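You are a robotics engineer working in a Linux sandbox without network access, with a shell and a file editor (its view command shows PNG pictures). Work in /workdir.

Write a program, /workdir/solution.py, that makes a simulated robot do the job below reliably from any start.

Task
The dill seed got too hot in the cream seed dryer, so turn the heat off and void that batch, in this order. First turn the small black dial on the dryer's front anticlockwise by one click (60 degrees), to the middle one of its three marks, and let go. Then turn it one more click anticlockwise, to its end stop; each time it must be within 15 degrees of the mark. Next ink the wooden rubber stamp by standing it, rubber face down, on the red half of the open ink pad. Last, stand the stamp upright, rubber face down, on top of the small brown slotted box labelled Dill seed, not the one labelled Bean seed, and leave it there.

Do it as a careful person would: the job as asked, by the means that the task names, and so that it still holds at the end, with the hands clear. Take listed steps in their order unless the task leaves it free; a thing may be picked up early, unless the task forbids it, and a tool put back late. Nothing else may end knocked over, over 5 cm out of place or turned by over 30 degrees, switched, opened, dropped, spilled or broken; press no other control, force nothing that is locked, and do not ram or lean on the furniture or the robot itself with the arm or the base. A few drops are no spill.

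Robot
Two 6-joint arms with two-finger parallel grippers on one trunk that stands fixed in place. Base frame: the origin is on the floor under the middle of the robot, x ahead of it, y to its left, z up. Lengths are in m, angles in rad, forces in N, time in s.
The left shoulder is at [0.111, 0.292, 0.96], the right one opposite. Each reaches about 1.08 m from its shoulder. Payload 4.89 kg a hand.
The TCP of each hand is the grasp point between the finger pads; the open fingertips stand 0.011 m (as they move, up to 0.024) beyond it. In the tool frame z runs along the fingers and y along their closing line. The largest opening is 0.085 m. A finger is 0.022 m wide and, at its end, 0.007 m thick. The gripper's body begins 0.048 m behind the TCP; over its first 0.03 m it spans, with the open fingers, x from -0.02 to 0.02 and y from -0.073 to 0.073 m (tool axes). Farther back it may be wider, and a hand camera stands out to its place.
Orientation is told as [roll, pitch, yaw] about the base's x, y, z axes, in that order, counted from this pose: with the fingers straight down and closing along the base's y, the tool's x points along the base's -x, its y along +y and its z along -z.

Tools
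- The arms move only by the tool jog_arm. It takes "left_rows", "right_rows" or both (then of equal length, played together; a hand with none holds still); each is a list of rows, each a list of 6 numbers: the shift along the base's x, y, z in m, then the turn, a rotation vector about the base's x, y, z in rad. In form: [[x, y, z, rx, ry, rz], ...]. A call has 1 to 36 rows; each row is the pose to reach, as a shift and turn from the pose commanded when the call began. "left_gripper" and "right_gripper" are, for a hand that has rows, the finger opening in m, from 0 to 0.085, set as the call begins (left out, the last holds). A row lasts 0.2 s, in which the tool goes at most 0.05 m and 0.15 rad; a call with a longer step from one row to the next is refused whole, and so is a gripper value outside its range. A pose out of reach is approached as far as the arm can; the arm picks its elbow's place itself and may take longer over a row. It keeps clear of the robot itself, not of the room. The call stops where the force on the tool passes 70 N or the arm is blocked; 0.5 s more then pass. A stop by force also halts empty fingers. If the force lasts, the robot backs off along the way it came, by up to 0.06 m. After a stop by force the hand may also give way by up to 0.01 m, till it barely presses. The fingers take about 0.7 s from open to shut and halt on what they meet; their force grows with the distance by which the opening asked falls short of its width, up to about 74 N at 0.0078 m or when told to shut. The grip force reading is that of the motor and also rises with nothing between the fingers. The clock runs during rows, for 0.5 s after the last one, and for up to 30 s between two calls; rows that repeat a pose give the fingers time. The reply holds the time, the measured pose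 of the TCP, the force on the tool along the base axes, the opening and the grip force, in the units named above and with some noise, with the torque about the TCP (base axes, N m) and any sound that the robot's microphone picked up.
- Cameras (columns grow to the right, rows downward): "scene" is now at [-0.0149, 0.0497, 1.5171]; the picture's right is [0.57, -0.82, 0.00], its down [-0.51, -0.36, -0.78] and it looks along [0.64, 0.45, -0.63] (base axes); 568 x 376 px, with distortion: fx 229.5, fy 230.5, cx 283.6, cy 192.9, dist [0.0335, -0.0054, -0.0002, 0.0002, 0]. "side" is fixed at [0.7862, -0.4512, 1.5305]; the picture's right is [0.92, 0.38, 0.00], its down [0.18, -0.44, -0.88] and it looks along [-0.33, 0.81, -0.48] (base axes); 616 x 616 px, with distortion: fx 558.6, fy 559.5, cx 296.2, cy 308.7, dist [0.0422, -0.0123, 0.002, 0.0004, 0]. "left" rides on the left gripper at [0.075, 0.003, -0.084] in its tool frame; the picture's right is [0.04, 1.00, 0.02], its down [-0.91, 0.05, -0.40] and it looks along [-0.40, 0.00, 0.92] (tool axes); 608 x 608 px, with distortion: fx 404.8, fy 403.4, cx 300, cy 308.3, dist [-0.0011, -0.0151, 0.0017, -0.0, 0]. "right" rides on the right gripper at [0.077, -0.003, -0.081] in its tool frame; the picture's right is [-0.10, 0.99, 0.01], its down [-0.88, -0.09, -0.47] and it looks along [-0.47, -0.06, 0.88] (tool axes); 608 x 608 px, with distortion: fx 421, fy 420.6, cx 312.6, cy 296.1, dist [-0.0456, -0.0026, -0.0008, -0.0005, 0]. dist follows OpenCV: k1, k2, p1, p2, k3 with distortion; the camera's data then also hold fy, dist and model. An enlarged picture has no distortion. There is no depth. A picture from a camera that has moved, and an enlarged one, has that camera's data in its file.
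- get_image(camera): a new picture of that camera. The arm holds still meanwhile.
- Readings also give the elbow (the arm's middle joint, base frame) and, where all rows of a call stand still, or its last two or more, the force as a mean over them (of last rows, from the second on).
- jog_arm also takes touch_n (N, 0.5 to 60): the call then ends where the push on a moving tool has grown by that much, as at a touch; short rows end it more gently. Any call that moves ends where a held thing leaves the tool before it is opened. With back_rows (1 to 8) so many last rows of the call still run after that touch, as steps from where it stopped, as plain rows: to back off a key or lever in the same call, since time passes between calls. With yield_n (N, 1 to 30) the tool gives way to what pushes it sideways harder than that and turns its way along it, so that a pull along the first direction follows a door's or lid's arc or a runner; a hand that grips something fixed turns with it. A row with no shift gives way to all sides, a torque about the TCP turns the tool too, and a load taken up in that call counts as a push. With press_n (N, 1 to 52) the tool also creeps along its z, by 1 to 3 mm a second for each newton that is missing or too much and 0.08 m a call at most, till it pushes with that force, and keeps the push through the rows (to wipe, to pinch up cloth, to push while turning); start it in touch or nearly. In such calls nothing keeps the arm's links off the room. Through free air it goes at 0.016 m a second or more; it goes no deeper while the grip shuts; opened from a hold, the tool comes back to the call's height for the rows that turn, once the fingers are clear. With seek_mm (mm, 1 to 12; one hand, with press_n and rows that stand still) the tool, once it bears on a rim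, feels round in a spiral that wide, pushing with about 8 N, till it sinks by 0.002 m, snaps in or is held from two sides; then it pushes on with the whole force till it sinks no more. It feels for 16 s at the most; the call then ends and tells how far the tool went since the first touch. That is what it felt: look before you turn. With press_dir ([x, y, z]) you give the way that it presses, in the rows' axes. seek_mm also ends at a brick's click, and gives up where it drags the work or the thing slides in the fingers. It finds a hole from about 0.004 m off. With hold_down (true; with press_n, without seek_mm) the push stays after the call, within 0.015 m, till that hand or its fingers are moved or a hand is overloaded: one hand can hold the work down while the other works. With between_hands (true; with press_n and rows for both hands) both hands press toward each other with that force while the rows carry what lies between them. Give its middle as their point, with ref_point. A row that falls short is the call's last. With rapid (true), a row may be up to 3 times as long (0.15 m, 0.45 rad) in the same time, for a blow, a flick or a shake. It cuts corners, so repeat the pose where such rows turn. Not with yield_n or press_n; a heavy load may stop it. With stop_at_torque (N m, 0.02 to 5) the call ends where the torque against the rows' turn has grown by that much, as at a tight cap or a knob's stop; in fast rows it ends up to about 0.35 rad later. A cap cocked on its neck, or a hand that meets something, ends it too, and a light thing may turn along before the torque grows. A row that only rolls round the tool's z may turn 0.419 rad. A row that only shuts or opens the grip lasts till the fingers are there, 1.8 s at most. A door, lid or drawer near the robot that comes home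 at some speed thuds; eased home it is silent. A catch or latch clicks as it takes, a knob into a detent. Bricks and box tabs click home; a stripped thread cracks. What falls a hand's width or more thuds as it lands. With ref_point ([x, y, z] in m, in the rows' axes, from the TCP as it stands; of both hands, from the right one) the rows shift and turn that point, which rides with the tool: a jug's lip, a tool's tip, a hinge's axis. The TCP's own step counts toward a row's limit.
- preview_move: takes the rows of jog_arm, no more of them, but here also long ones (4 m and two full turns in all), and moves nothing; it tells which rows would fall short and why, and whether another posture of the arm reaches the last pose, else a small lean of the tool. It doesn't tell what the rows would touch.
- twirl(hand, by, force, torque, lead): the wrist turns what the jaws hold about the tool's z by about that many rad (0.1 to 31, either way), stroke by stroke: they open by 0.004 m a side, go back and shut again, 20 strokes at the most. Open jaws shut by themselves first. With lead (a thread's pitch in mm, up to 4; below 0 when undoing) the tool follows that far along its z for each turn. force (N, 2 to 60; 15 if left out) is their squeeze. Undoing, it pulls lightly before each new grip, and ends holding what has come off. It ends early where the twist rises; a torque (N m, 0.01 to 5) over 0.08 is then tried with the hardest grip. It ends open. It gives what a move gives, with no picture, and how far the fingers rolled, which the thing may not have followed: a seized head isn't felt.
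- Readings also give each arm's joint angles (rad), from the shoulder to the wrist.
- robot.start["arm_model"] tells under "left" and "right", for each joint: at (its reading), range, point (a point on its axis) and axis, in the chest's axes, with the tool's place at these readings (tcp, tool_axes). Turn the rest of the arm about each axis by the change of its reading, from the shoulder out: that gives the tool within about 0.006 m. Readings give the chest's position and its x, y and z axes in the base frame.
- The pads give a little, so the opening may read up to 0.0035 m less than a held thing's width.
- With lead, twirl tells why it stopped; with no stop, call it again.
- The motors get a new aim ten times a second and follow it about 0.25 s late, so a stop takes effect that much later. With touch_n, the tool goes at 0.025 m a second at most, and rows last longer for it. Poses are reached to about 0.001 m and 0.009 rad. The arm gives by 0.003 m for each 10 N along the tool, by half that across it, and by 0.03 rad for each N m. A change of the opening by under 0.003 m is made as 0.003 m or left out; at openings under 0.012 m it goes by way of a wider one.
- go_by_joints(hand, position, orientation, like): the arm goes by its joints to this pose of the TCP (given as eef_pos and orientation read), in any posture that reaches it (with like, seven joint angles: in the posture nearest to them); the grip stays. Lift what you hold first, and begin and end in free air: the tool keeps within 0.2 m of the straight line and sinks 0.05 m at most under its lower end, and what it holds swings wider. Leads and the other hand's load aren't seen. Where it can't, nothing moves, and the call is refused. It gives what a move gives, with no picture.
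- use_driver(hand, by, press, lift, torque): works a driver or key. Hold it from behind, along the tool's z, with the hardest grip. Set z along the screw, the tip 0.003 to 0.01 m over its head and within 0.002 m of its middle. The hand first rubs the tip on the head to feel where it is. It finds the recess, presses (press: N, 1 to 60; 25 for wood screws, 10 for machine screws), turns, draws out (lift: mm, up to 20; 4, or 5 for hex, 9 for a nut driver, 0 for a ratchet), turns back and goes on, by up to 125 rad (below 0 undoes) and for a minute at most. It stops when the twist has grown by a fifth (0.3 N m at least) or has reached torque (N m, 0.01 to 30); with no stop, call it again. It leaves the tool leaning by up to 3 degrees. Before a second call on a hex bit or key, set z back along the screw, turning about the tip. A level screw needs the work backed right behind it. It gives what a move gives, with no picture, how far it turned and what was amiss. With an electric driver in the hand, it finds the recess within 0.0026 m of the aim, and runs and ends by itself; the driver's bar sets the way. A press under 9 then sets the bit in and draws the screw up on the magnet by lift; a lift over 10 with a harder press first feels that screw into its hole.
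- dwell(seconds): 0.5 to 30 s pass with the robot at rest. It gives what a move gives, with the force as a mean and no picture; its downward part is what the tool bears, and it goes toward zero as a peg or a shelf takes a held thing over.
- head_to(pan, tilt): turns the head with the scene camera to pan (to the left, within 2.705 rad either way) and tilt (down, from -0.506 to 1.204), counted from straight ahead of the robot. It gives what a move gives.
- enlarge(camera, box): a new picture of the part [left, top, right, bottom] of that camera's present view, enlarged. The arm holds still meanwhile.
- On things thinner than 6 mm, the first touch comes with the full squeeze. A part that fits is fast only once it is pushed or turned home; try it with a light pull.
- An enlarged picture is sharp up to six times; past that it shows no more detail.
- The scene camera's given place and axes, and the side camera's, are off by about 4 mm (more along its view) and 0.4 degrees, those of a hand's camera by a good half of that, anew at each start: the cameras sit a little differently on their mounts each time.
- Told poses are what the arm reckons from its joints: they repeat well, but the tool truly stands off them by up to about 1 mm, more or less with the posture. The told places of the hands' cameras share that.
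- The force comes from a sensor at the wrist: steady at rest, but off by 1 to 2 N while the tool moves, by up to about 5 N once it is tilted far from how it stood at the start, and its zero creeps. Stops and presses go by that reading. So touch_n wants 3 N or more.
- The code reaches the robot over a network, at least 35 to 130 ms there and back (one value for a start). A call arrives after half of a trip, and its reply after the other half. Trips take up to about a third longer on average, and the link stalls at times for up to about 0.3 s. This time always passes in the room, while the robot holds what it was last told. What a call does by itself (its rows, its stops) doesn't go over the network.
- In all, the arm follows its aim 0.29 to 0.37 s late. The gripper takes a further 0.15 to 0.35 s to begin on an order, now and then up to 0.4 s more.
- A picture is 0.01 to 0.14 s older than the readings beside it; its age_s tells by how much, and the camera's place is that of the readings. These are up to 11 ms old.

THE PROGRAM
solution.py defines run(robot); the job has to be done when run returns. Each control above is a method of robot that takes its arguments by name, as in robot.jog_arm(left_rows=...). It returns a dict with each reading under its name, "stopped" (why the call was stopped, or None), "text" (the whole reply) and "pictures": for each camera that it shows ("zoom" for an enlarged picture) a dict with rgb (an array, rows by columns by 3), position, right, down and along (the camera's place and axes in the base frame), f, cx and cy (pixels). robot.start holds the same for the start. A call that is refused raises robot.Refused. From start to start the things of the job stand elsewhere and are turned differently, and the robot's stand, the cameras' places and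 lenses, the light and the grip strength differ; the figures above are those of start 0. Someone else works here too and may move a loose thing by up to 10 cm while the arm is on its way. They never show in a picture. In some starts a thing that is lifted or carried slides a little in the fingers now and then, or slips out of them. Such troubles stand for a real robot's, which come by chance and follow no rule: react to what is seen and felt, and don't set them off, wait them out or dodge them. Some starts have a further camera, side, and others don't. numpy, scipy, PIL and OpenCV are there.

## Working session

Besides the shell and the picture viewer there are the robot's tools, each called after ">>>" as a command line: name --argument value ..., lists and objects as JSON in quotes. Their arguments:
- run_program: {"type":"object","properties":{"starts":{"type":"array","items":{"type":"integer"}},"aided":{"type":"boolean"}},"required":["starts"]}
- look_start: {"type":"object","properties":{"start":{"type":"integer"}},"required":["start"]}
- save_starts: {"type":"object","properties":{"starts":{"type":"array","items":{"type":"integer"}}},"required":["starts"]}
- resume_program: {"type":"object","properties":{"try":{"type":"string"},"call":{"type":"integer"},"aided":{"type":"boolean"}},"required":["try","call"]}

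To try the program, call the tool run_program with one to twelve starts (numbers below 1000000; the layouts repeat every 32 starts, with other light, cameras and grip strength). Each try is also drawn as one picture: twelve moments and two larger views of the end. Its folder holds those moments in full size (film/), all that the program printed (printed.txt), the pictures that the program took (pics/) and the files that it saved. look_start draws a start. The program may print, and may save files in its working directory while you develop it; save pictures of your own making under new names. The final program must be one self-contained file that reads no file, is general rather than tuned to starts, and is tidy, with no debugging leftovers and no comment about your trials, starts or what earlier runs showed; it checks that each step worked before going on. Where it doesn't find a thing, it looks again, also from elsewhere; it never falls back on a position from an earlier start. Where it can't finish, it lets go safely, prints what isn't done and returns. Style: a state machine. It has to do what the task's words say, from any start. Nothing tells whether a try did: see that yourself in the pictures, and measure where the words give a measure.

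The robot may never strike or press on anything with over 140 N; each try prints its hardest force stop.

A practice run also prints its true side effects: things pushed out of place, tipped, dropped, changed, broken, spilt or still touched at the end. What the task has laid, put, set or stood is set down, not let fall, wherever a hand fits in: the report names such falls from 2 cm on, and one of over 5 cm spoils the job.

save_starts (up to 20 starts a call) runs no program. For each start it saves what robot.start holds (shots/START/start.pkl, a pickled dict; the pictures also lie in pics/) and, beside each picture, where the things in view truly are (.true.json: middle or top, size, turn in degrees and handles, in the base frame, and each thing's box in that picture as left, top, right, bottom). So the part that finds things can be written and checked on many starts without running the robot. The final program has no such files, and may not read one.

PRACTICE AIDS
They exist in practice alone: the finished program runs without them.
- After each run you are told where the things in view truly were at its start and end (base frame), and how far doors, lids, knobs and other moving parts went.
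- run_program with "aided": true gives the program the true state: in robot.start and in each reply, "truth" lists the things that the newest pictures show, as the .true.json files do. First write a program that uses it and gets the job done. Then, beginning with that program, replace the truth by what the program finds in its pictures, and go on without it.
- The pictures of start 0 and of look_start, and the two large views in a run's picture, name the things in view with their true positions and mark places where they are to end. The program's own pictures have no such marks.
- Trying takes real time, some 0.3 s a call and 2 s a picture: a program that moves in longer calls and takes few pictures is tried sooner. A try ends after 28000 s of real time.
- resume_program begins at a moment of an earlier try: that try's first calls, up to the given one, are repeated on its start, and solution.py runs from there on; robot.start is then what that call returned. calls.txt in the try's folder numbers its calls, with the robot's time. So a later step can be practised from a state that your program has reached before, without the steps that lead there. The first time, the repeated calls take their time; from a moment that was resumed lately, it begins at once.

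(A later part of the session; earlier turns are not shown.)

```bash
cd /workdir && ls && cat build.sh && wc -l parts/* dev/*.py && cat parts/6_job.py
```

```text
build.sh
dev
lst.py
lst2.py
mont.py
parts
pics
runs
shots
solution.py
start0
#!/bin/bash
# usage: build.sh [extra dev files]
cd /workdir
cat parts/[1-9]_*.py "$@" > solution.py
python3 -c "import ast;ast.parse(open('solution.py').read())" && wc -l solution.py
   127 parts/1_geometry.py
   283 parts/2_vision.py
   229 parts/3_stamp.py
   209 parts/4_arm.py
    76 parts/5_plan.py
   408 parts/6_job.py
    34 dev/base.py
    17 dev/drop.py
     5 dev/dump.py
    47 dev/kin.py
    30 dev/meas.py
    15 dev/meas2.py
   140 dev/proto.py
  1332 dev/sol.py
    12 dev/t1.py
    18 dev/t2.py
    64 dev/t_common.py
    13 dev/t_dial.py
    11 dev/t_flat.py
    18 dev/t_hand.py
    11 dev/t_hand2.py
     9 dev/t_panel.py
    17 dev/t_place.py
    54 dev/t_plan.py
    94 dev/wrap.py
  3273 total
# ------------------------------------------------------------------ the job

class Step(enum.Enum):
    """What the task asks for, in its order."""
    FIRST_CLICK = "turn the dial to its middle mark"
    SECOND_CLICK = "turn the dial to its end stop"
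    INK = "ink the stamp on the pad"
    VOID = "stand the stamp on the Dill seed box"


class State(enum.Enum):
    """Each state is the method of Job with its name, which gives the next state."""
    FIND_DRYER = enum.auto()
    MEASURE_DIAL = enum.auto()
    CHECK_DIAL = enum.auto()
    TURN_DIAL = enum.auto()
    SURVEY_BENCH = enum.auto()
    READ_LABELS = enum.auto()
    CHECK_STAMP = enum.auto()
    PICK_STAMP = enum.auto()
    CARRY_STAMP = enum.auto()
    CHECK_HOVER = enum.auto()
    FIND_TARGET = enum.auto()
    STAND_STAMP = enum.auto()
    RECOVER = enum.auto()
    WITHDRAW = enum.auto()
    END = enum.auto()


class Job:
    MARKS = {Step.FIRST_CLICK: 0.0, Step.SECOND_CLICK: -60 * DEG}
    MOST_SETBACKS, MOST_STATES = 14, 160

    def __init__(self, robot):
        self.robot = robot
        self.arms = [Arm(robot, "left"), Arm(robot, "right")]  # the first is at work
        self.todo = list(Step)
        self.dryer = self.dial_angle = self.slant = self.camera_error = None
        self.tops = {}  # where the stamp is to stand, by step
        self.other_boxes = []
        self.stamp = self.taken_at = None
        self.held = None  # the stamp's pose in the tool's frame, while it is in the hand

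    def run(self):
        state, setbacks = State.FIND_DRYER, 0
        for count in itertools.count():
            try:
                following = getattr(self, state.name.lower())()
            except (Setback, self.robot.Refused) as setback:
                print(f"Setback in {state.name}: {setback}")
                setbacks += 1
                following = State.END if state is State.WITHDRAW else State.RECOVER
            if following is State.END:
                break
            worn_out = setbacks > self.MOST_SETBACKS or count > self.MOST_STATES
            state = State.WITHDRAW if worn_out else following
        print("Not done: " + "; ".join(step.value for step in self.todo) if self.todo else "The job is done.")

    # -------------------------------------------------------------- states: the dial

    def find_dryer(self):
        for view in self.head_views():
            dryer, score = find_panel(view)
            if score > 0.6:
                self.dryer = dryer
                return State.MEASURE_DIAL
        print("The dryer is nowhere to be seen.")
        return State.WITHDRAW

    def measure_dial(self):
        looks = self.choose_dial_arm()
        self.arm.move(looks[0], opening=WIDE_OPEN)
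        views = [self.arm.look()]
        dryer, score = fit_panel(views[0], self.dryer)
        if score < 0.5:
            dryer, score = find_panel(views[0])
        if score < 0.5:
            raise Setback("the hand's camera doesn't see the dryer's panel")
        self.dryer = dryer
        for pose in self.dial_looks()[1:]:
            self.arm.move(pose)
            views.append(self.arm.look())
        self.dryer, self.camera_error, _ = fit_dial(views, self.dryer, None, 0.002)
        angle = self.pointer_in(views[-1])
        self.dryer, self.camera_error, score = fit_dial(views, self.dryer, angle, 0.0007)
        if score < 0.55:
            raise Setback("the pictures don't agree on where the dial is")
        return State.CHECK_DIAL

    def check_dial(self):
        self.dial_angle = self.pointer_in(self.arm.look())
        if abs(self.dial_angle - self.MARKS[self.todo[0]]) < 10 * DEG:
            self.tick_off()
        if self.todo[0] in self.MARKS:
            return State.TURN_DIAL
        self.park(self.arm)
        return State.SURVEY_BENCH

    def turn_dial(self):
        start, mark = self.dial_angle, self.MARKS[self.todo[0]]
        self.arm.move(self.at_dial(start, 0.03), opening=0.025)
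        if self.arm.feel_toward(self.at_dial(start), 0.004):
            raise Setback("the fingers met something on the way round the dial")
        self.arm.set_opening(0.003)
        if not 0.004 < self.arm.opening < 0.011:
            raise Setback("the fingers didn't close on the dial's bar")
        angles = np.linspace(start, mark, int(abs(mark - start) / (4 * DEG)) + 2)
        stopped = self.arm.follow([self.at_dial(angle) for angle in angles], touch_n=25)
        self.arm.set_opening(0.03)
        self.arm.move(self.arm.tool.backed(0.04), stride=0.015, opening=WIDE_OPEN)
        if stopped:
            raise Setback("the dial pushed back")
        return State.CHECK_DIAL

    # -------------------------------------------------------------- states: the stamp

    def survey_bench(self):
        self.tops, self.other_boxes, self.stamp = {}, [], None
        self.work_with(min(self.arms, key=lambda arm: length(arm.rest.at - self.bench.place([0, -0.58, 0]))))
        pads, boxes, half = [], [], np.array([0.17, 0.42])
        for middle, views in self.bench_views():
            if self.stamp is None:
                stamp, score = find_stamp(views, middle, half)
                self.stamp = settled(stamp) if score > STAMP_SEEN else None
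            if self.stamp:
                for view in views:
                    hide_stamp(view, self.stamp)
            pads = pads or find_tops(PAD, views, middle.shifted(PAD_HEIGHT * Z), half)
            boxes = apart(boxes + find_tops(BOX, views, middle.shifted(BOX_HEIGHT * Z), half), 0.065)
            if self.stamp and pads and len(boxes) > 1:
                break
        if not (self.stamp and pads and boxes):
            raise Setback("the stamp, the ink pad and the boxes are not all to be seen")
        self.tops[Step.INK], self.other_boxes = pads[0][0], [box for box, _ in boxes[:2]]
        return State.READ_LABELS

    def read_labels(self):
        """Of two boxes, one label is enough, as the stamp may cover the other."""
        names = [self.label_of(box) for box in self.other_boxes]
        for index, name in enumerate(names):
            others = names[:index] + names[index + 1:]
            if (name == "Dill" and "Dill" not in others) or (name is None and others == ["Bean"]):
                self.tops[Step.VOID] = self.other_boxes.pop(index)
                return State.CHECK_STAMP
        raise Setback(f"the boxes' labels read {names}")

    def check_stamp(self):
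        middle = Pose(np.append(self.stamp.at[:2], self.bench.at[2]), self.bench.axes)
        views = list(itertools.islice(self.views_of(middle.at + 0.05 * Z, 0.15), 3))
        if len(views) < 2:
            raise Setback("the hand can't get a good look at the stamp")
        stamp, score = find_stamp(views, middle, np.array([0.14, 0.14]))
        if score < STAMP_SEEN:
            raise Setback("the stamp is not where it was last seen")
        moved, self.stamp = length(stamp.at - self.stamp.at), settled(stamp)
        if moved > 0.06:
            return State.CHECK_STAMP
        if length((self.stamp.at - self.target.at)[:2]) < 0.06:
            if not self.spot_target(views):
                raise Setback("the top under the stamp is not where it was")
            if stands_on(self.stamp, self.target, PAD_HALF if self.inking else BOX_HALF):
                self.tick_off()
        return State.PICK_STAMP if self.todo else State.WITHDRAW

    def pick_stamp(self):
        arm, grip = plan_pick(self.arms, self.stamp, self.target, self.bench, self.room)
        self.work_with(arm)
        arm.move(*approach_path(grip), opening=AROUND_BALL)
        if not self.stamp_in_place():
            return State.CHECK_STAMP
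        if arm.feel_toward(grip, 0.004):
            if length(arm.tool.at - grip.at) > 0.005:
                raise Setback("the fingers met something on the way round the ball")
            arm.move(arm.tool.shifted(0.003 * Z))
        if not self.stamp_in_place():
            self.let_go()
            return State.CHECK_STAMP
        arm.set_opening(ON_BALL)
        if abs(arm.opening - 2 * BALL_RADIUS) > 0.005:
            raise Setback("the fingers didn't close on the ball")
        self.held, self.taken_at = arm.tool.inverse() @ self.stamp, arm.tool
        return State.CARRY_STAMP

    def carry_stamp(self):
        """Go one leg of the way, so that a slide in the fingers is seen in good time."""
        path, _ = plan_carry(self.arm, self.held, self.target, self.bench, self.room)
        leg = [pose for pose in path if length((pose.at - path[0].at)[:2]) < 0.13]
        self.arm.carry(leg)
        return State.CHECK_HOVER

    def check_hover(self):
        view = self.look_at_load()
        if view is None:
            return State.CHECK_STAMP
        if length((self.stamp.at - self.target.at)[:2]) > 0.03:
            return State.CARRY_STAMP
        if not self.spot_target([view]):
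            return State.FIND_TARGET
        _, end = plan_carry(self.arm, self.held, self.target, self.bench, self.room)
        tool = self.arm.tool
        aligned = length((end.at - tool.at)[:2]) < 0.008 and length(turn_between(tool.axes, end.axes)) < 0.2
        return State.STAND_STAMP if aligned else State.CARRY_STAMP

    def find_target(self):
        """The top has been moved: look round for it, from higher and higher."""
        start = self.arm.tool
        for rise, yaw in itertools.product((0, 0.08, 0.16), (0, -1.1, 1.1)):
            pose = Pose(start.at + rise * Z, turn(yaw * Z) @ start.axes)
            if self.arm.can_pass([pose], self.room, AROUND_BALL):
                self.arm.carry([pose])
                view = self.look_at_load()
                if view is None:
                    return State.CHECK_STAMP
                if self.spot_target([view]):
                    return State.CARRY_STAMP
        raise Setback("the top for the stamp is not to be seen")

    def stand_stamp(self):
        path, end = plan_carry(self.arm, self.held, self.target, self.bench, self.room)
        self.arm.carry(path)
        touched = self.has_load() and self.arm.feel_toward(end.shifted(-0.016 * Z), 0.0015)
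        if self.look_at_load() is None:
            return State.CHECK_STAMP
        foot = self.target.local(self.stamp.place(FOOT))
        if not touched or self.stamp.tilt > 9 * DEG or length(foot) > 0.012:
            return State.CARRY_STAMP
        self.let_go()
        return State.CHECK_STAMP

    # -------------------------------------------------------------- states: backing out

    def recover(self):
        self.withdraw()
        if not self.todo:
            return State.END
        return State.FIND_DRYER if self.todo[0] in self.MARKS else State.SURVEY_BENCH

    def withdraw(self):
        """Set a held stamp down where it was taken from, let go and move clear."""
        if self.has_load():
            self.arm.carry(carry_path(self.arm.tool, self.taken_at, self.held, self.bench))
        if self.has_load():
            self.arm.feel_toward(self.taken_at.shifted(-0.016 * Z), 0.002)
        if self.arm.opening < WIDE_OPEN - 0.01:
            self.let_go()
        self.park(self.arm)
        return State.END

    # -------------------------------------------------------------- what is known

    @property
    def arm(self):
        return self.arms[0]

    @property
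    def bench(self):
        return self.dryer.shifted(-DIAL_OVER_BENCH * Z)

    @property
    def room(self):
        return Room(self.bench, self.tops.get(Step.INK), [self.tops.get(Step.VOID), *self.other_boxes])

    @property
    def inking(self):
        return self.todo[0] is Step.INK

    @property
    def target(self):
        return self.tops[self.todo[0]]

    def tick_off(self):
        print(f"Done: {self.todo.pop(0).value}.")

    # -------------------------------------------------------------- moving

    def park(self, arm):
        if length(arm.tool.at - arm.rest.at) < 0.01:
            return
        if self.dryer is not None:
            rise = self.dryer.at[2] + 0.04 - arm.tool.at[2]
            if rise > 0:
                arm.follow(glide(arm.tool, [arm.tool.shifted(self.dryer.axes @ [-0.05, 0, rise])], 0.04, 0.13))
        arm.move(arm.rest, opening=WIDE_OPEN)

    def work_with(self, arm):
        self.arms.sort(key=lambda other: other is not arm)
        self.park(self.arms[1])

    def take_arm(self, goals):
        """Put an arm to work that can pass through the goals; gives whether there is one."""
        for arm in self.arms:
            if arm.can_pass(goals, self.room):
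                self.work_with(arm)
                return True
        return False

    def let_go(self):
        self.held = None
        self.arm.set_opening(AROUND_BALL)
        self.arm.move(self.arm.tool.backed(APPROACH), stride=0.012)

    def has_load(self):
        return self.held is not None and self.arm.opening > ON_BALL + 0.002

    def at_dial(self, angle, back=0.0, slant=None):
        """The tool's pose with a corner of each pad on the dial's bar, or backed off from there."""
        axes = self.dryer.axes @ turn(angle * X) @ tool_axes([0, (slant or self.slant) - np.pi / 2, 0])
        return Pose(self.dryer.place([-0.0105, 0, 0]) - axes @ [-0.011, 0, 0.024 + back], axes)

    def choose_dial_arm(self):
        for self.slant in np.array([45, 35, 25]) * DEG:
            if self.take_arm(self.dial_looks() + [self.at_dial(a * DEG) for a in range(60, -61, -20)]):
                return self.dial_looks()
        raise Setback("neither arm reaches the dial")

    # -------------------------------------------------------------- looking

    def head_views(self):
        """Pictures from the head: as it stands, then with the hands elsewhere, then all round."""
        def look():
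            return View(self.robot.get_image(camera="scene")["pictures"]["scene"])

        yield look()
        for rise in (0, 0.15):
            for arm in self.arms:
                arm.move(arm.rest.shifted(rise * (Z - X / 2)))
            yield look()
        for pan in (0, 0.8, -0.8, 1.6, -1.6):
            self.robot.head_to(pan=pan, tilt=0.55)
            yield look()

    def dial_looks(self):
        return [self.at_dial(0, 0.1, 50 * DEG)] + [self.at_dial(angle * DEG, 0.045) for angle in (-20, 25, 60)]

    def looking_at(self, place, distance, orientation):
        return Pose(place, self.bench.axes @ tool_axes(np.multiply(orientation, DEG))).backed(distance)

    def bench_views(self):
        """Each (middle, pictures) of a stretch of the bench: beside the dryer, then farther out."""
        for x, y, yaw in ((-0.04, -0.52, 0), (-0.04, -0.25, 30), (-0.04, -0.75, -30), (0.08, -0.58, 0)):
            views = []
            for aside in (0.17, 0, -0.17):
                pose = self.looking_at(self.bench.place([x - 0.03, y + aside, 0]), 0.29, (0, -14, yaw))
                if self.take_arm([pose]):
                    self.arm.move(pose, opening=WIDE_OPEN)
                    views.append(self.arm.look())
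            if len(views) > 1:
                yield self.bench @ Pose.level([x, y, 0], 0), views

    def views_of(self, place, distance):
        """Pictures of a place from one side after another."""
        for orientation in ((0, 0, 0), (-14, -12, -25), (14, -12, 25), (0, -25, 0), (-12, -30, 0),
                            (12, -30, 0), (0, -40, 0), (0, 20, 0)):
            pose = self.looking_at(place, distance, orientation)
            if self.arm.can_pass([pose], self.room, spare=True):
                self.arm.move(pose, opening=WIDE_OPEN)
                yield self.arm.look()

    def pointer_in(self, view):
        angle, score = read_dial(view, self.dryer.shifted(-view.camera.axes @ self.camera_error))
        if score < 0.6 or abs(angle) > 80 * DEG:
            raise Setback("the dial's pointer can't be read")
        return angle

    def label_of(self, box):
        for view in self.views_of(box.at, 0.2):
            closer = self.arm.look_closer(view, box.place(LABEL_CORNERS))
            if closer:
                hide_stamp(view, self.stamp)
                hide_stamp(closer, self.stamp)
                top, score = fit_top(BOX, view, box)
                name = score > TOP_SEEN and read_label(closer, top)
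                if name:
                    return name
        return None

    def spot_target(self, views):
        """Find the top for the stamp again, at its known place or moved; gives whether it is seen."""
        for view in views:
            hide_stamp(view, self.stamp)
        pattern = PAD if self.inking else BOX
        unmoved, score = best_of(fit_top(pattern, view, self.target) for view in views)
        fits = [(unmoved, score + 0.12), *find_tops(pattern, views, self.target, np.array([0.12, 0.12]))]
        top, score = best_of(fit for fit in fits
                             if all(length(fit[0].at - box.at) > 0.05 for box in self.other_boxes))
        if score > TOP_SEEN:
            self.tops[self.todo[0]] = top
        return score > TOP_SEEN

    def stamp_in_place(self):
        stamp, score = fit_stamp([StampView(self.arm.look(), self.stamp.at)], self.stamp, 0.003, 0.04)
        return score > STAMP_SEEN and length(stamp.at - self.stamp.at) < 0.008

    def look_at_load(self):
        """See how the stamp sits in the fingers; gives the view, or None if it has slipped out."""
        self.stamp = self.arm.tool @ self.held
        if not self.has_load():
            print("The stamp has left the fingers.")
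            self.let_go()
            return None
        view = self.arm.look()
        self.stamp = track_stamp(view, self.stamp, self.arm.tool)
        self.held = self.arm.tool.inverse() @ self.stamp
        return view


def run(robot):
    Job(robot).run()
```

```bash
cd /workdir && cat parts/1_geometry.py parts/2_vision.py
```

```text
"""Turn the seed dryer's heat off, ink the stamp and stand it on the Dill seed box.

The job is a state machine (class Job). Things are found by fitting their shapes
to the pictures, and every step is checked in new pictures before the next begins.
Lengths are in m and angles in rad.
"""
import enum
import itertools
from dataclasses import dataclass

import cv2
import numpy as np
from scipy.spatial.transform import Rotation

MM = 0.001
DEG = np.pi / 180
X, Y, Z = np.eye(3)


# ------------------------------------------------------------------ geometry

def turn(vector):
    """The rotation matrix (or matrices) of a rotation vector."""
    return Rotation.from_rotvec(vector).as_matrix()


def turn_between(start, end):
    """The rotation vector, in base axes, that takes one set of axes to another."""
    return Rotation.from_matrix(end @ start.T).as_rotvec()


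def length(vectors):
    return np.linalg.norm(vectors, axis=-1)


def dot(first, second):
    return np.einsum("...i,...i->...", first, second)


def unit(vectors):
    return vectors / (length(vectors)[..., None] + 1e-12)


def wrap(angle, period=2 * np.pi):
    return (angle + period / 2) % period - period / 2


def bearing(vector):
    return np.arctan2(vector[1], vector[0])


def lattice(xs, ys, zs):
    """All points with these coordinates, as an array [x, y, z, 3]."""
    return np.stack(np.meshgrid(xs, ys, zs, indexing="ij"), -1)


def corners(xs, ys, zs):
    return lattice(xs, ys, zs).reshape(-1, 3)


@dataclass
class Pose:
    """A place, with its axes as columns. It may also hold a batch of them."""
    at: np.ndarray
    axes: np.ndarray

    @staticmethod
    def level(at, yaw):
        return Pose(np.asarray(at, float), turn(np.multiply.outer(yaw, Z)))

    @property
    def yaw(self):
        return bearing(self.axes[:, 0])

    @property
    def tilt(self):
        return np.arccos(np.clip(self.axes[2, 2], -1, 1))

    def place(self, points):
        """Where points given in this frame lie."""
        turned = np.asarray(points) @ np.swapaxes(self.axes, -1, -2)
        return turned + (self.at if self.at.ndim == 1 else self.at[:, None])

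    def local(self, points):
        return (np.asarray(points) - self.at) @ self.axes

    def shifted(self, shift):
        return Pose(self.at + shift, self.axes)

    def backed(self, distance):
        return self.shifted(-distance * self.axes[:, 2])

    def inverse(self):
        return Pose(-self.at @ self.axes, self.axes.T)

    def __matmul__(self, other):
        return Pose(self.place(other.at), self.axes @ other.axes)


def climb(score, start, spread, rounds=16, count=100):
    """Maximise a score that takes a batch of parameter rows; gives (row, score)."""
    random = np.random.default_rng(0)
    mean = best = np.asarray(start, float)
    shape = np.diag(np.square(spread))
    weights = np.log(count // 5 + 0.5) - np.log(np.arange(1, count // 5 + 1))
    weights /= weights.sum()
    for _ in range(rounds):
        trials = random.multivariate_normal(mean, shape, count)
        trials[:2] = best, mean
        scores = score(trials)
        order = np.argsort(-scores)[:len(weights)]
        best, steps = trials[order[0]], trials[order] - mean
        shape = 0.3 * shape + 0.7 * (steps.T * weights) @ steps
        mean = mean + weights @ steps
    return best, scores.max()


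def peaks(values, count, radius):
    """The indices of the highest values that lie apart in the first two axes."""
    values, found = values.copy(), []
    for _ in range(count):
        index = np.unravel_index(values.argmax(), values.shape)
        found.append(index)
        values[tuple(slice(max(i - radius, 0), i + radius + 1) for i in index[:2])] = -np.inf
    return found


# ------------------------------------------------------------------ pictures

class View:
    """A picture with its camera model, and a mask of what the hand hides in it."""

    def __init__(self, picture):
        self.camera = Pose(np.array(picture["position"], float),
                           np.array([picture[key] for key in ("right", "down", "along")]).T)
        self.focal = np.array([picture["f"], picture.get("fy", picture["f"])], float)
        self.centre = np.array([picture["cx"], picture["cy"]], float)
        self.dist = np.array(picture.get("dist", np.zeros(5)), float)
        self.rgb = np.asarray(picture["rgb"], np.float32) / 255
        self.size = np.array(self.rgb.shape[1::-1])
        self.open = np.ones(self.rgb.shape[:2], np.float32)

    def project(self, points):
        local = self.camera.local(points)
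        depth = np.maximum(local[..., 2], 0.45 * length(local[..., :2]) + 1e-6)
        x, y = local[..., 0] / depth, local[..., 1] / depth
        if self.dist.any():
            k1, k2, p1, p2, k3 = self.dist
            r2 = x * x + y * y
            gain = 1 + r2 * (k1 + r2 * (k2 + r2 * k3))
            x, y = (x * gain + 2 * p1 * x * y + p2 * (r2 + 2 * x * x),
                    y * gain + 2 * p2 * x * y + p1 * (r2 + 2 * y * y))
        return (np.stack([x, y], -1) * self.focal + self.centre).astype(np.float32)

    def ray(self, pixel):
        flat = (np.reshape(pixel, (1, 1, 2)) - self.centre) / self.focal
        x, y = cv2.undistortPoints(flat, np.eye(3), self.dist)[0, 0]
        return unit(self.camera.axes @ [x, y, 1])

    def colours(self, points):
        """The colours at a 2-D array of points, and whether each is in sight."""
        pixels = self.project(points)
        return sample(self.rgb, pixels), sample(self.open, pixels)

    def hide(self, points):
        hull = cv2.convexHull(self.project(points).astype(np.int32))
        cv2.fillConvexPoly(self.open, hull, 0)


def sample(image, pixels):
    return cv2.remap(image, pixels, None, cv2.INTER_LINEAR)


def blur(image, sigma):
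    return cv2.GaussianBlur(image, (0, 0), sigma)


# ------------------------------------------------------------------ dryer, pad and boxes

class Pattern:
    """How a thing looks: coloured points in its own frame."""

    def __init__(self, points, colours, marks):
        self.marks = marks  # parts in sight, and what a match counts for at each
        self.image = np.asarray(colours, np.float32)
        self.points, self.colours = points.reshape(-1, 3), self.image.reshape(-1, 3)

    def score(self, view, poses, scales=1.0):
        """For a batch of poses: the correlation with the picture, marked down where it is hidden."""
        seen, weights = view.colours(poses.place(self.points * np.reshape(scales, (-1, 1, 1))))
        total = weights.sum(1)[:, None] + 1e-3
        seen -= (np.einsum("np,npc->nc", weights, seen) / total)[:, None]
        drawn = self.colours - (weights @ self.colours / total)[:, None]

        def product(first, second):
            return np.einsum("np,npc,npc->n", weights, first, second)

        spread = np.sqrt(product(seen, seen) * product(drawn, drawn)) + 1e-4 * len(self.points)
        return product(seen, drawn) / spread * np.interp(weights.mean(1), *self.marks)

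    def score_map(self, colours, weights, quarters):
        """The same score at every point of a map, with the pattern turned by so many quarters."""
        image = np.rot90(self.image - self.colours.mean(0), quarters)
        colours = colours - np.float32(self.colours.mean())

        def mean(values, drawn=None):
            if drawn is None:
                return cv2.blur(weights * values, image.shape[1::-1])
            return cv2.filter2D(weights * values, -1, drawn / drawn.size)

        part = mean(1) + 1e-3
        product, seen_spread, drawn_spread = 0, mean(dot(colours, colours)), mean(1, dot(image, image))
        for channel in range(3):
            seen, drawn = mean(colours[..., channel]), mean(1, image[..., channel])
            product += mean(colours[..., channel], image[..., channel]) - seen * drawn / part
            seen_spread -= seen * seen / part
            drawn_spread -= drawn * drawn / part
        return product / (np.sqrt(abs(seen_spread * drawn_spread)) + 1e-4) * np.interp(part, *self.marks)


def draw(us, vs, step, ground, patches, plane=(X, Y), marks=((0.1, 0.3), (0, 1))):
    """A flat pattern, given in mm; each patch is a colour and a test of (u, v)."""
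    u, v = np.meshgrid(*(np.arange(low, high + step / 2, step) for low, high in (us, vs)),
                       indexing="ij")
    layers = []
    for du, dv in itertools.product(np.array([-3, -1, 1, 3]) * step / 8, repeat=2):
        layers.append(np.tile(ground, u.shape + (1,)))
        for colour, inside in patches:
            layers[-1][inside(u + du, v + dv)] = colour
    return Pattern(np.stack([u, v], -1) @ np.array(plane) * MM, np.mean(layers, 0), marks)


def oblong(u0, v0, half_u, half_v):
    return lambda u, v: (abs(u - u0) < half_u) & (abs(v - v0) < half_v)


def disc(u0, v0, radius):
    return lambda u, v: np.hypot(u - u0, v - v0) < radius


CREAM, BLACK, WHITE = (0.7, 0.68, 0.62), (0.12, 0.12, 0.12), (0.85, 0.85, 0.8)

# The dryer's frame lies where the dial's axis meets the front: x into the dryer, z up.
# Dial angles count clockwise from straight up, which is about that x.
FRONT = (-Y, Z)
DIAL_OVER_BENCH = 0.252
DIAL_DISC_DEPTH, DIAL_BAR_DEPTH = 0.006, 0.021
PANEL = draw((-32, 236), (-24, 24), 4, CREAM,
             [(BLACK, disc(0, -2, 13)), ((0.12, 0.05, 0.03), oblong(105, 0, 40, 14)),
              ((0.55, 0.45, 0.25), oblong(105, 0, 34, 7)),
              ((0.2, 0.45, 0.25), oblong(205, -2, 20, 12))], FRONT, ((0, 1), (0, 1)))
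DISPLAY = draw((59, 151), (-20, 20), 1, CREAM,
               [(BLACK, oblong(105, 0, 40, 14))], FRONT)
DIAL_DISC = draw((-14, 14), (-14, 14), 0.7, CREAM, [(BLACK, disc(0, 0, 12.3))], FRONT)
POINTER = draw((-2.8, 2.8), (-10, 11), 0.35, BLACK, [(WHITE, oblong(0, 7.8, 1.1, 4.2))], FRONT)

MAP_STEP = 2
TOP_MARKS = ((0.1, 0.35, 1), (0, 0.9, 1))
TOP_SEEN = 0.72

PAD_HEIGHT, PAD_HALF = 0.014, np.array([0.048, 0.029])
PAD = draw((-54, 54), (-36, 36), MAP_STEP, BLACK,
           [((0.65, 0.17, 0.18), oblong(0, 0, 49.5, 31))], marks=TOP_MARKS)

BOX_HEIGHT, BOX_HALF = 0.030, np.array([0.050, 0.035])
BOX = draw((-48, 48), (-34, 34), MAP_STEP, (0.68, 0.54, 0.38),
           [((0.22, 0.16, 0.11), oblong(u, 14.5, 2.9, 19)) for u in np.linspace(-41, 41, 8)]
           + [(WHITE, oblong(-12.5, -19.5, 30, 9)), ((0.66, 0.66, 0.65), oblong(-12.5, -20, 25, 4.5)),
              ((0.8, 0.5, 0.6), disc(35, -19.5, 6))], marks=TOP_MARKS)
LABEL_CORNERS = corners([-0.043, 0.018], [-0.029, -0.010], 0)


def green_spots(view):
    """The pixels at the middle of the biggest green patches."""
    red, green, blue = np.moveaxis(blur(view.rgb, 1.0), -1, 0)
    mask = (green > 1.15 * red + 0.02) & (green > 1.08 * blue)
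    _, _, stats, middles = cv2.connectedComponentsWithStats(mask.astype(np.uint8))
    return middles[1 + np.argsort(-stats[1:, cv2.CC_STAT_AREA])[:30]]


def fit_panel(view, guess):
    """Refine the dryer's frame on its panel; gives (pose, score)."""
    row, score = climb(lambda rows: PANEL.score(view, Pose.level(rows[:, :3], rows[:, 3])),
                       [*guess.at, guess.yaw], [0.008, 0.008, 0.006, 0.06], rounds=22)
    return Pose.level(row[:3], row[3]), score


def find_panel(view):
    """Try each green patch as the dryer's start key; gives the best (pose, score)."""
    guesses = []
    for spot in green_spots(view):
        ray = view.ray(spot)
        reach, yaw, _ = corners(np.geomspace(0.3, 1.3, 30),
                                bearing(ray) + np.arange(-60, 61, 10) * DEG, 0).T
        poses = Pose.level(view.camera.at + reach[:, None] * ray, yaw)
        poses = poses.shifted(0.205 * poses.axes[:, :, 1])
        scores = PANEL.score(view, poses)
        guesses.append((Pose(poses.at[scores.argmax()], poses.axes[scores.argmax()]), scores.max()))
    guesses.sort(key=lambda guess: -guess[1])
    return best_of(fit_panel(view, pose) for pose, _ in guesses[:3])


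def best_of(fits):
    return max(fits, key=lambda fit: fit[1], default=(None, -1.0))


def pointer_poses(dryer, angles):
    at = dryer.at - DIAL_BAR_DEPTH * dryer.axes[..., 0]
    return Pose(np.broadcast_to(at, (len(angles), 3)), dryer.axes @ turn(np.outer(angles, X)))


def read_dial(view, dryer):
    """The angle of the dial's white pointer; gives (angle, score)."""
    angle, across, up = corners(np.arange(-180, 180, 2) * DEG,
                                *[np.arange(-0.5, 0.6, 0.5) * MM] * 2).T
    poses = pointer_poses(dryer, angle).shifted(np.outer(across, dryer.axes[:, 1]) + np.outer(up, Z))
    scores = POINTER.score(view, poses)
    return angle[scores.argmax()], scores.max()


def fit_dial(views, guess, angle, spread):
    """Refine the dryer's frame on its dial and display; gives (pose, camera error, score).

    The views are those of one hand camera, whose error of place is fitted too.
    """
    def score(rows):
        total = np.zeros(len(rows))
        for view in views:
            dryer = Pose.level(rows[:, :3] - rows[:, 5:] @ view.camera.axes.T, rows[:, 3])
            middle = dryer.shifted(-DIAL_DISC_DEPTH / 2 * dryer.axes[..., 0])
            parts = [(DISPLAY, dryer), (DIAL_DISC, middle)]
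            if angle is not None:
                parts.append((POINTER, pointer_poses(dryer, np.full(len(rows), angle))))
            total += np.mean([part.score(view, poses, rows[:, 4]) for part, poses in parts], 0)
        doubt = np.square(rows[:, 5:] / 0.003).sum(1) + np.square((rows[:, 4] - 1) / 0.02)
        return total / len(views) - 0.002 * doubt

    row, fit = climb(score, [*guess.at, guess.yaw, 1, 0, 0, 0],
                     [spread] * 3 + [6 * spread, 0.004] + [0.0005] * 3, rounds=30, count=80)
    return Pose.level(row[:3], row[3]), row[5:], fit


def fit_top(pattern, view, guess):
    """Refine the pose of a level top at a known height; gives (pose, score)."""
    def poses(rows):
        return Pose.level(guess.at + rows[..., :3] * [1, 1, 0], guess.yaw + rows[..., 2])

    def score(rows):
        return pattern.score(view, poses(rows), rows[:, 3]) - 0.002 * np.square((rows[:, 3] - 1) / 0.02)

    row, fit = climb(score, [0, 0, 0, 1], [0.002, 0.002, 0.03, 0.008], rounds=7, count=40)
    return poses(row), fit


def slide_top(pattern, view, guess):
    """Refine a rough guess, which on a box may be off by whole slots; gives (pose, score)."""
    top, _ = fit_top(pattern, view, guess)
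    places = top.place(np.outer(np.arange(-50, 51) * MM, X))
    scores = pattern.score(view, Pose.level(places, np.full(len(places), top.yaw)))
    return fit_top(pattern, view, Pose(places[scores.argmax()], top.axes))


def find_tops(pattern, views, middle, half):
    """The (pose, score) of each level top like the pattern, within half of a middle pose."""
    rim = middle.place(corners(*np.outer(half + 0.06, [-1, 1]), 0))
    fits = []
    for view in views:
        guesses = []
        for yaw in np.arange(0, 90, 7.5) * DEG:
            frame = Pose.level(middle.at, yaw)
            xs, ys = (np.arange(-end, end, MAP_STEP * MM) for end in frame.local(rim).max(0)[:2])
            points = frame.place(lattice(xs, ys, 0)[:, :, 0])
            within = (abs(middle.local(points)[..., :2]) < half).all(-1)
            colours, weights = view.colours(points)
            for quarters in range(4):
                scores = pattern.score_map(colours, weights, quarters) * within
                guesses += [(Pose.level(points[index], yaw + quarters * 90 * DEG), scores[index])
                            for index in peaks(scores, 2, 25) if scores[index] > TOP_SEEN - 0.15]
        fits += [slide_top(pattern, view, pose) for pose, _ in apart(guesses, 0.03)[:5]]
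    return [fit for fit in apart(fits, 0.065) if fit[1] > TOP_SEEN]


def apart(fits, distance):
    """The (pose, score) pairs, best first, without those close to a better one."""
    kept = []
    for pose, score in sorted(fits, key=lambda fit: -fit[1]):
        if all(length(pose.at - other.at) > distance for other, _ in kept):
            kept.append((pose, score))
    return kept


def read_label(view, box):
    """'Dill', 'Bean' or None. Past the capital, Dill has tall letters and Bean none."""
    points = lattice(np.arange(-41, 16, 0.25), np.arange(-26.7, -12.3, 0.25), 0)[:, :, 0] * MM
    colours, in_sight = view.colours(box.place(points))
    shade = colours[..., :2].mean(-1)
    paper = cv2.morphologyEx(shade, cv2.MORPH_CLOSE, np.ones((15, 15)))
    darkness = 1 - shade / (paper + 1e-3)
    ink = darkness > max(0.5 * np.percentile(darkness, 97), 0.12)
    if in_sight.min() < 0.5 or not 0.1 < ink.mean() < 0.45:
        return None
    (left, foot), (right, head) = np.percentile(np.argwhere(ink), [0.5, 99.5], axis=0).astype(int)
    wide, high = right - left, head - foot
    letters = ink[left + int(0.2 * wide):left + int(0.38 * wide)]
    tall = letters[:, foot + int(0.75 * high):head].mean()
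    if letters[:, foot:foot + high // 2].mean() < 0.15 or 0.06 < tall < 0.14:
        return None
    return "Dill" if tall > 0.1 else "Bean"
```

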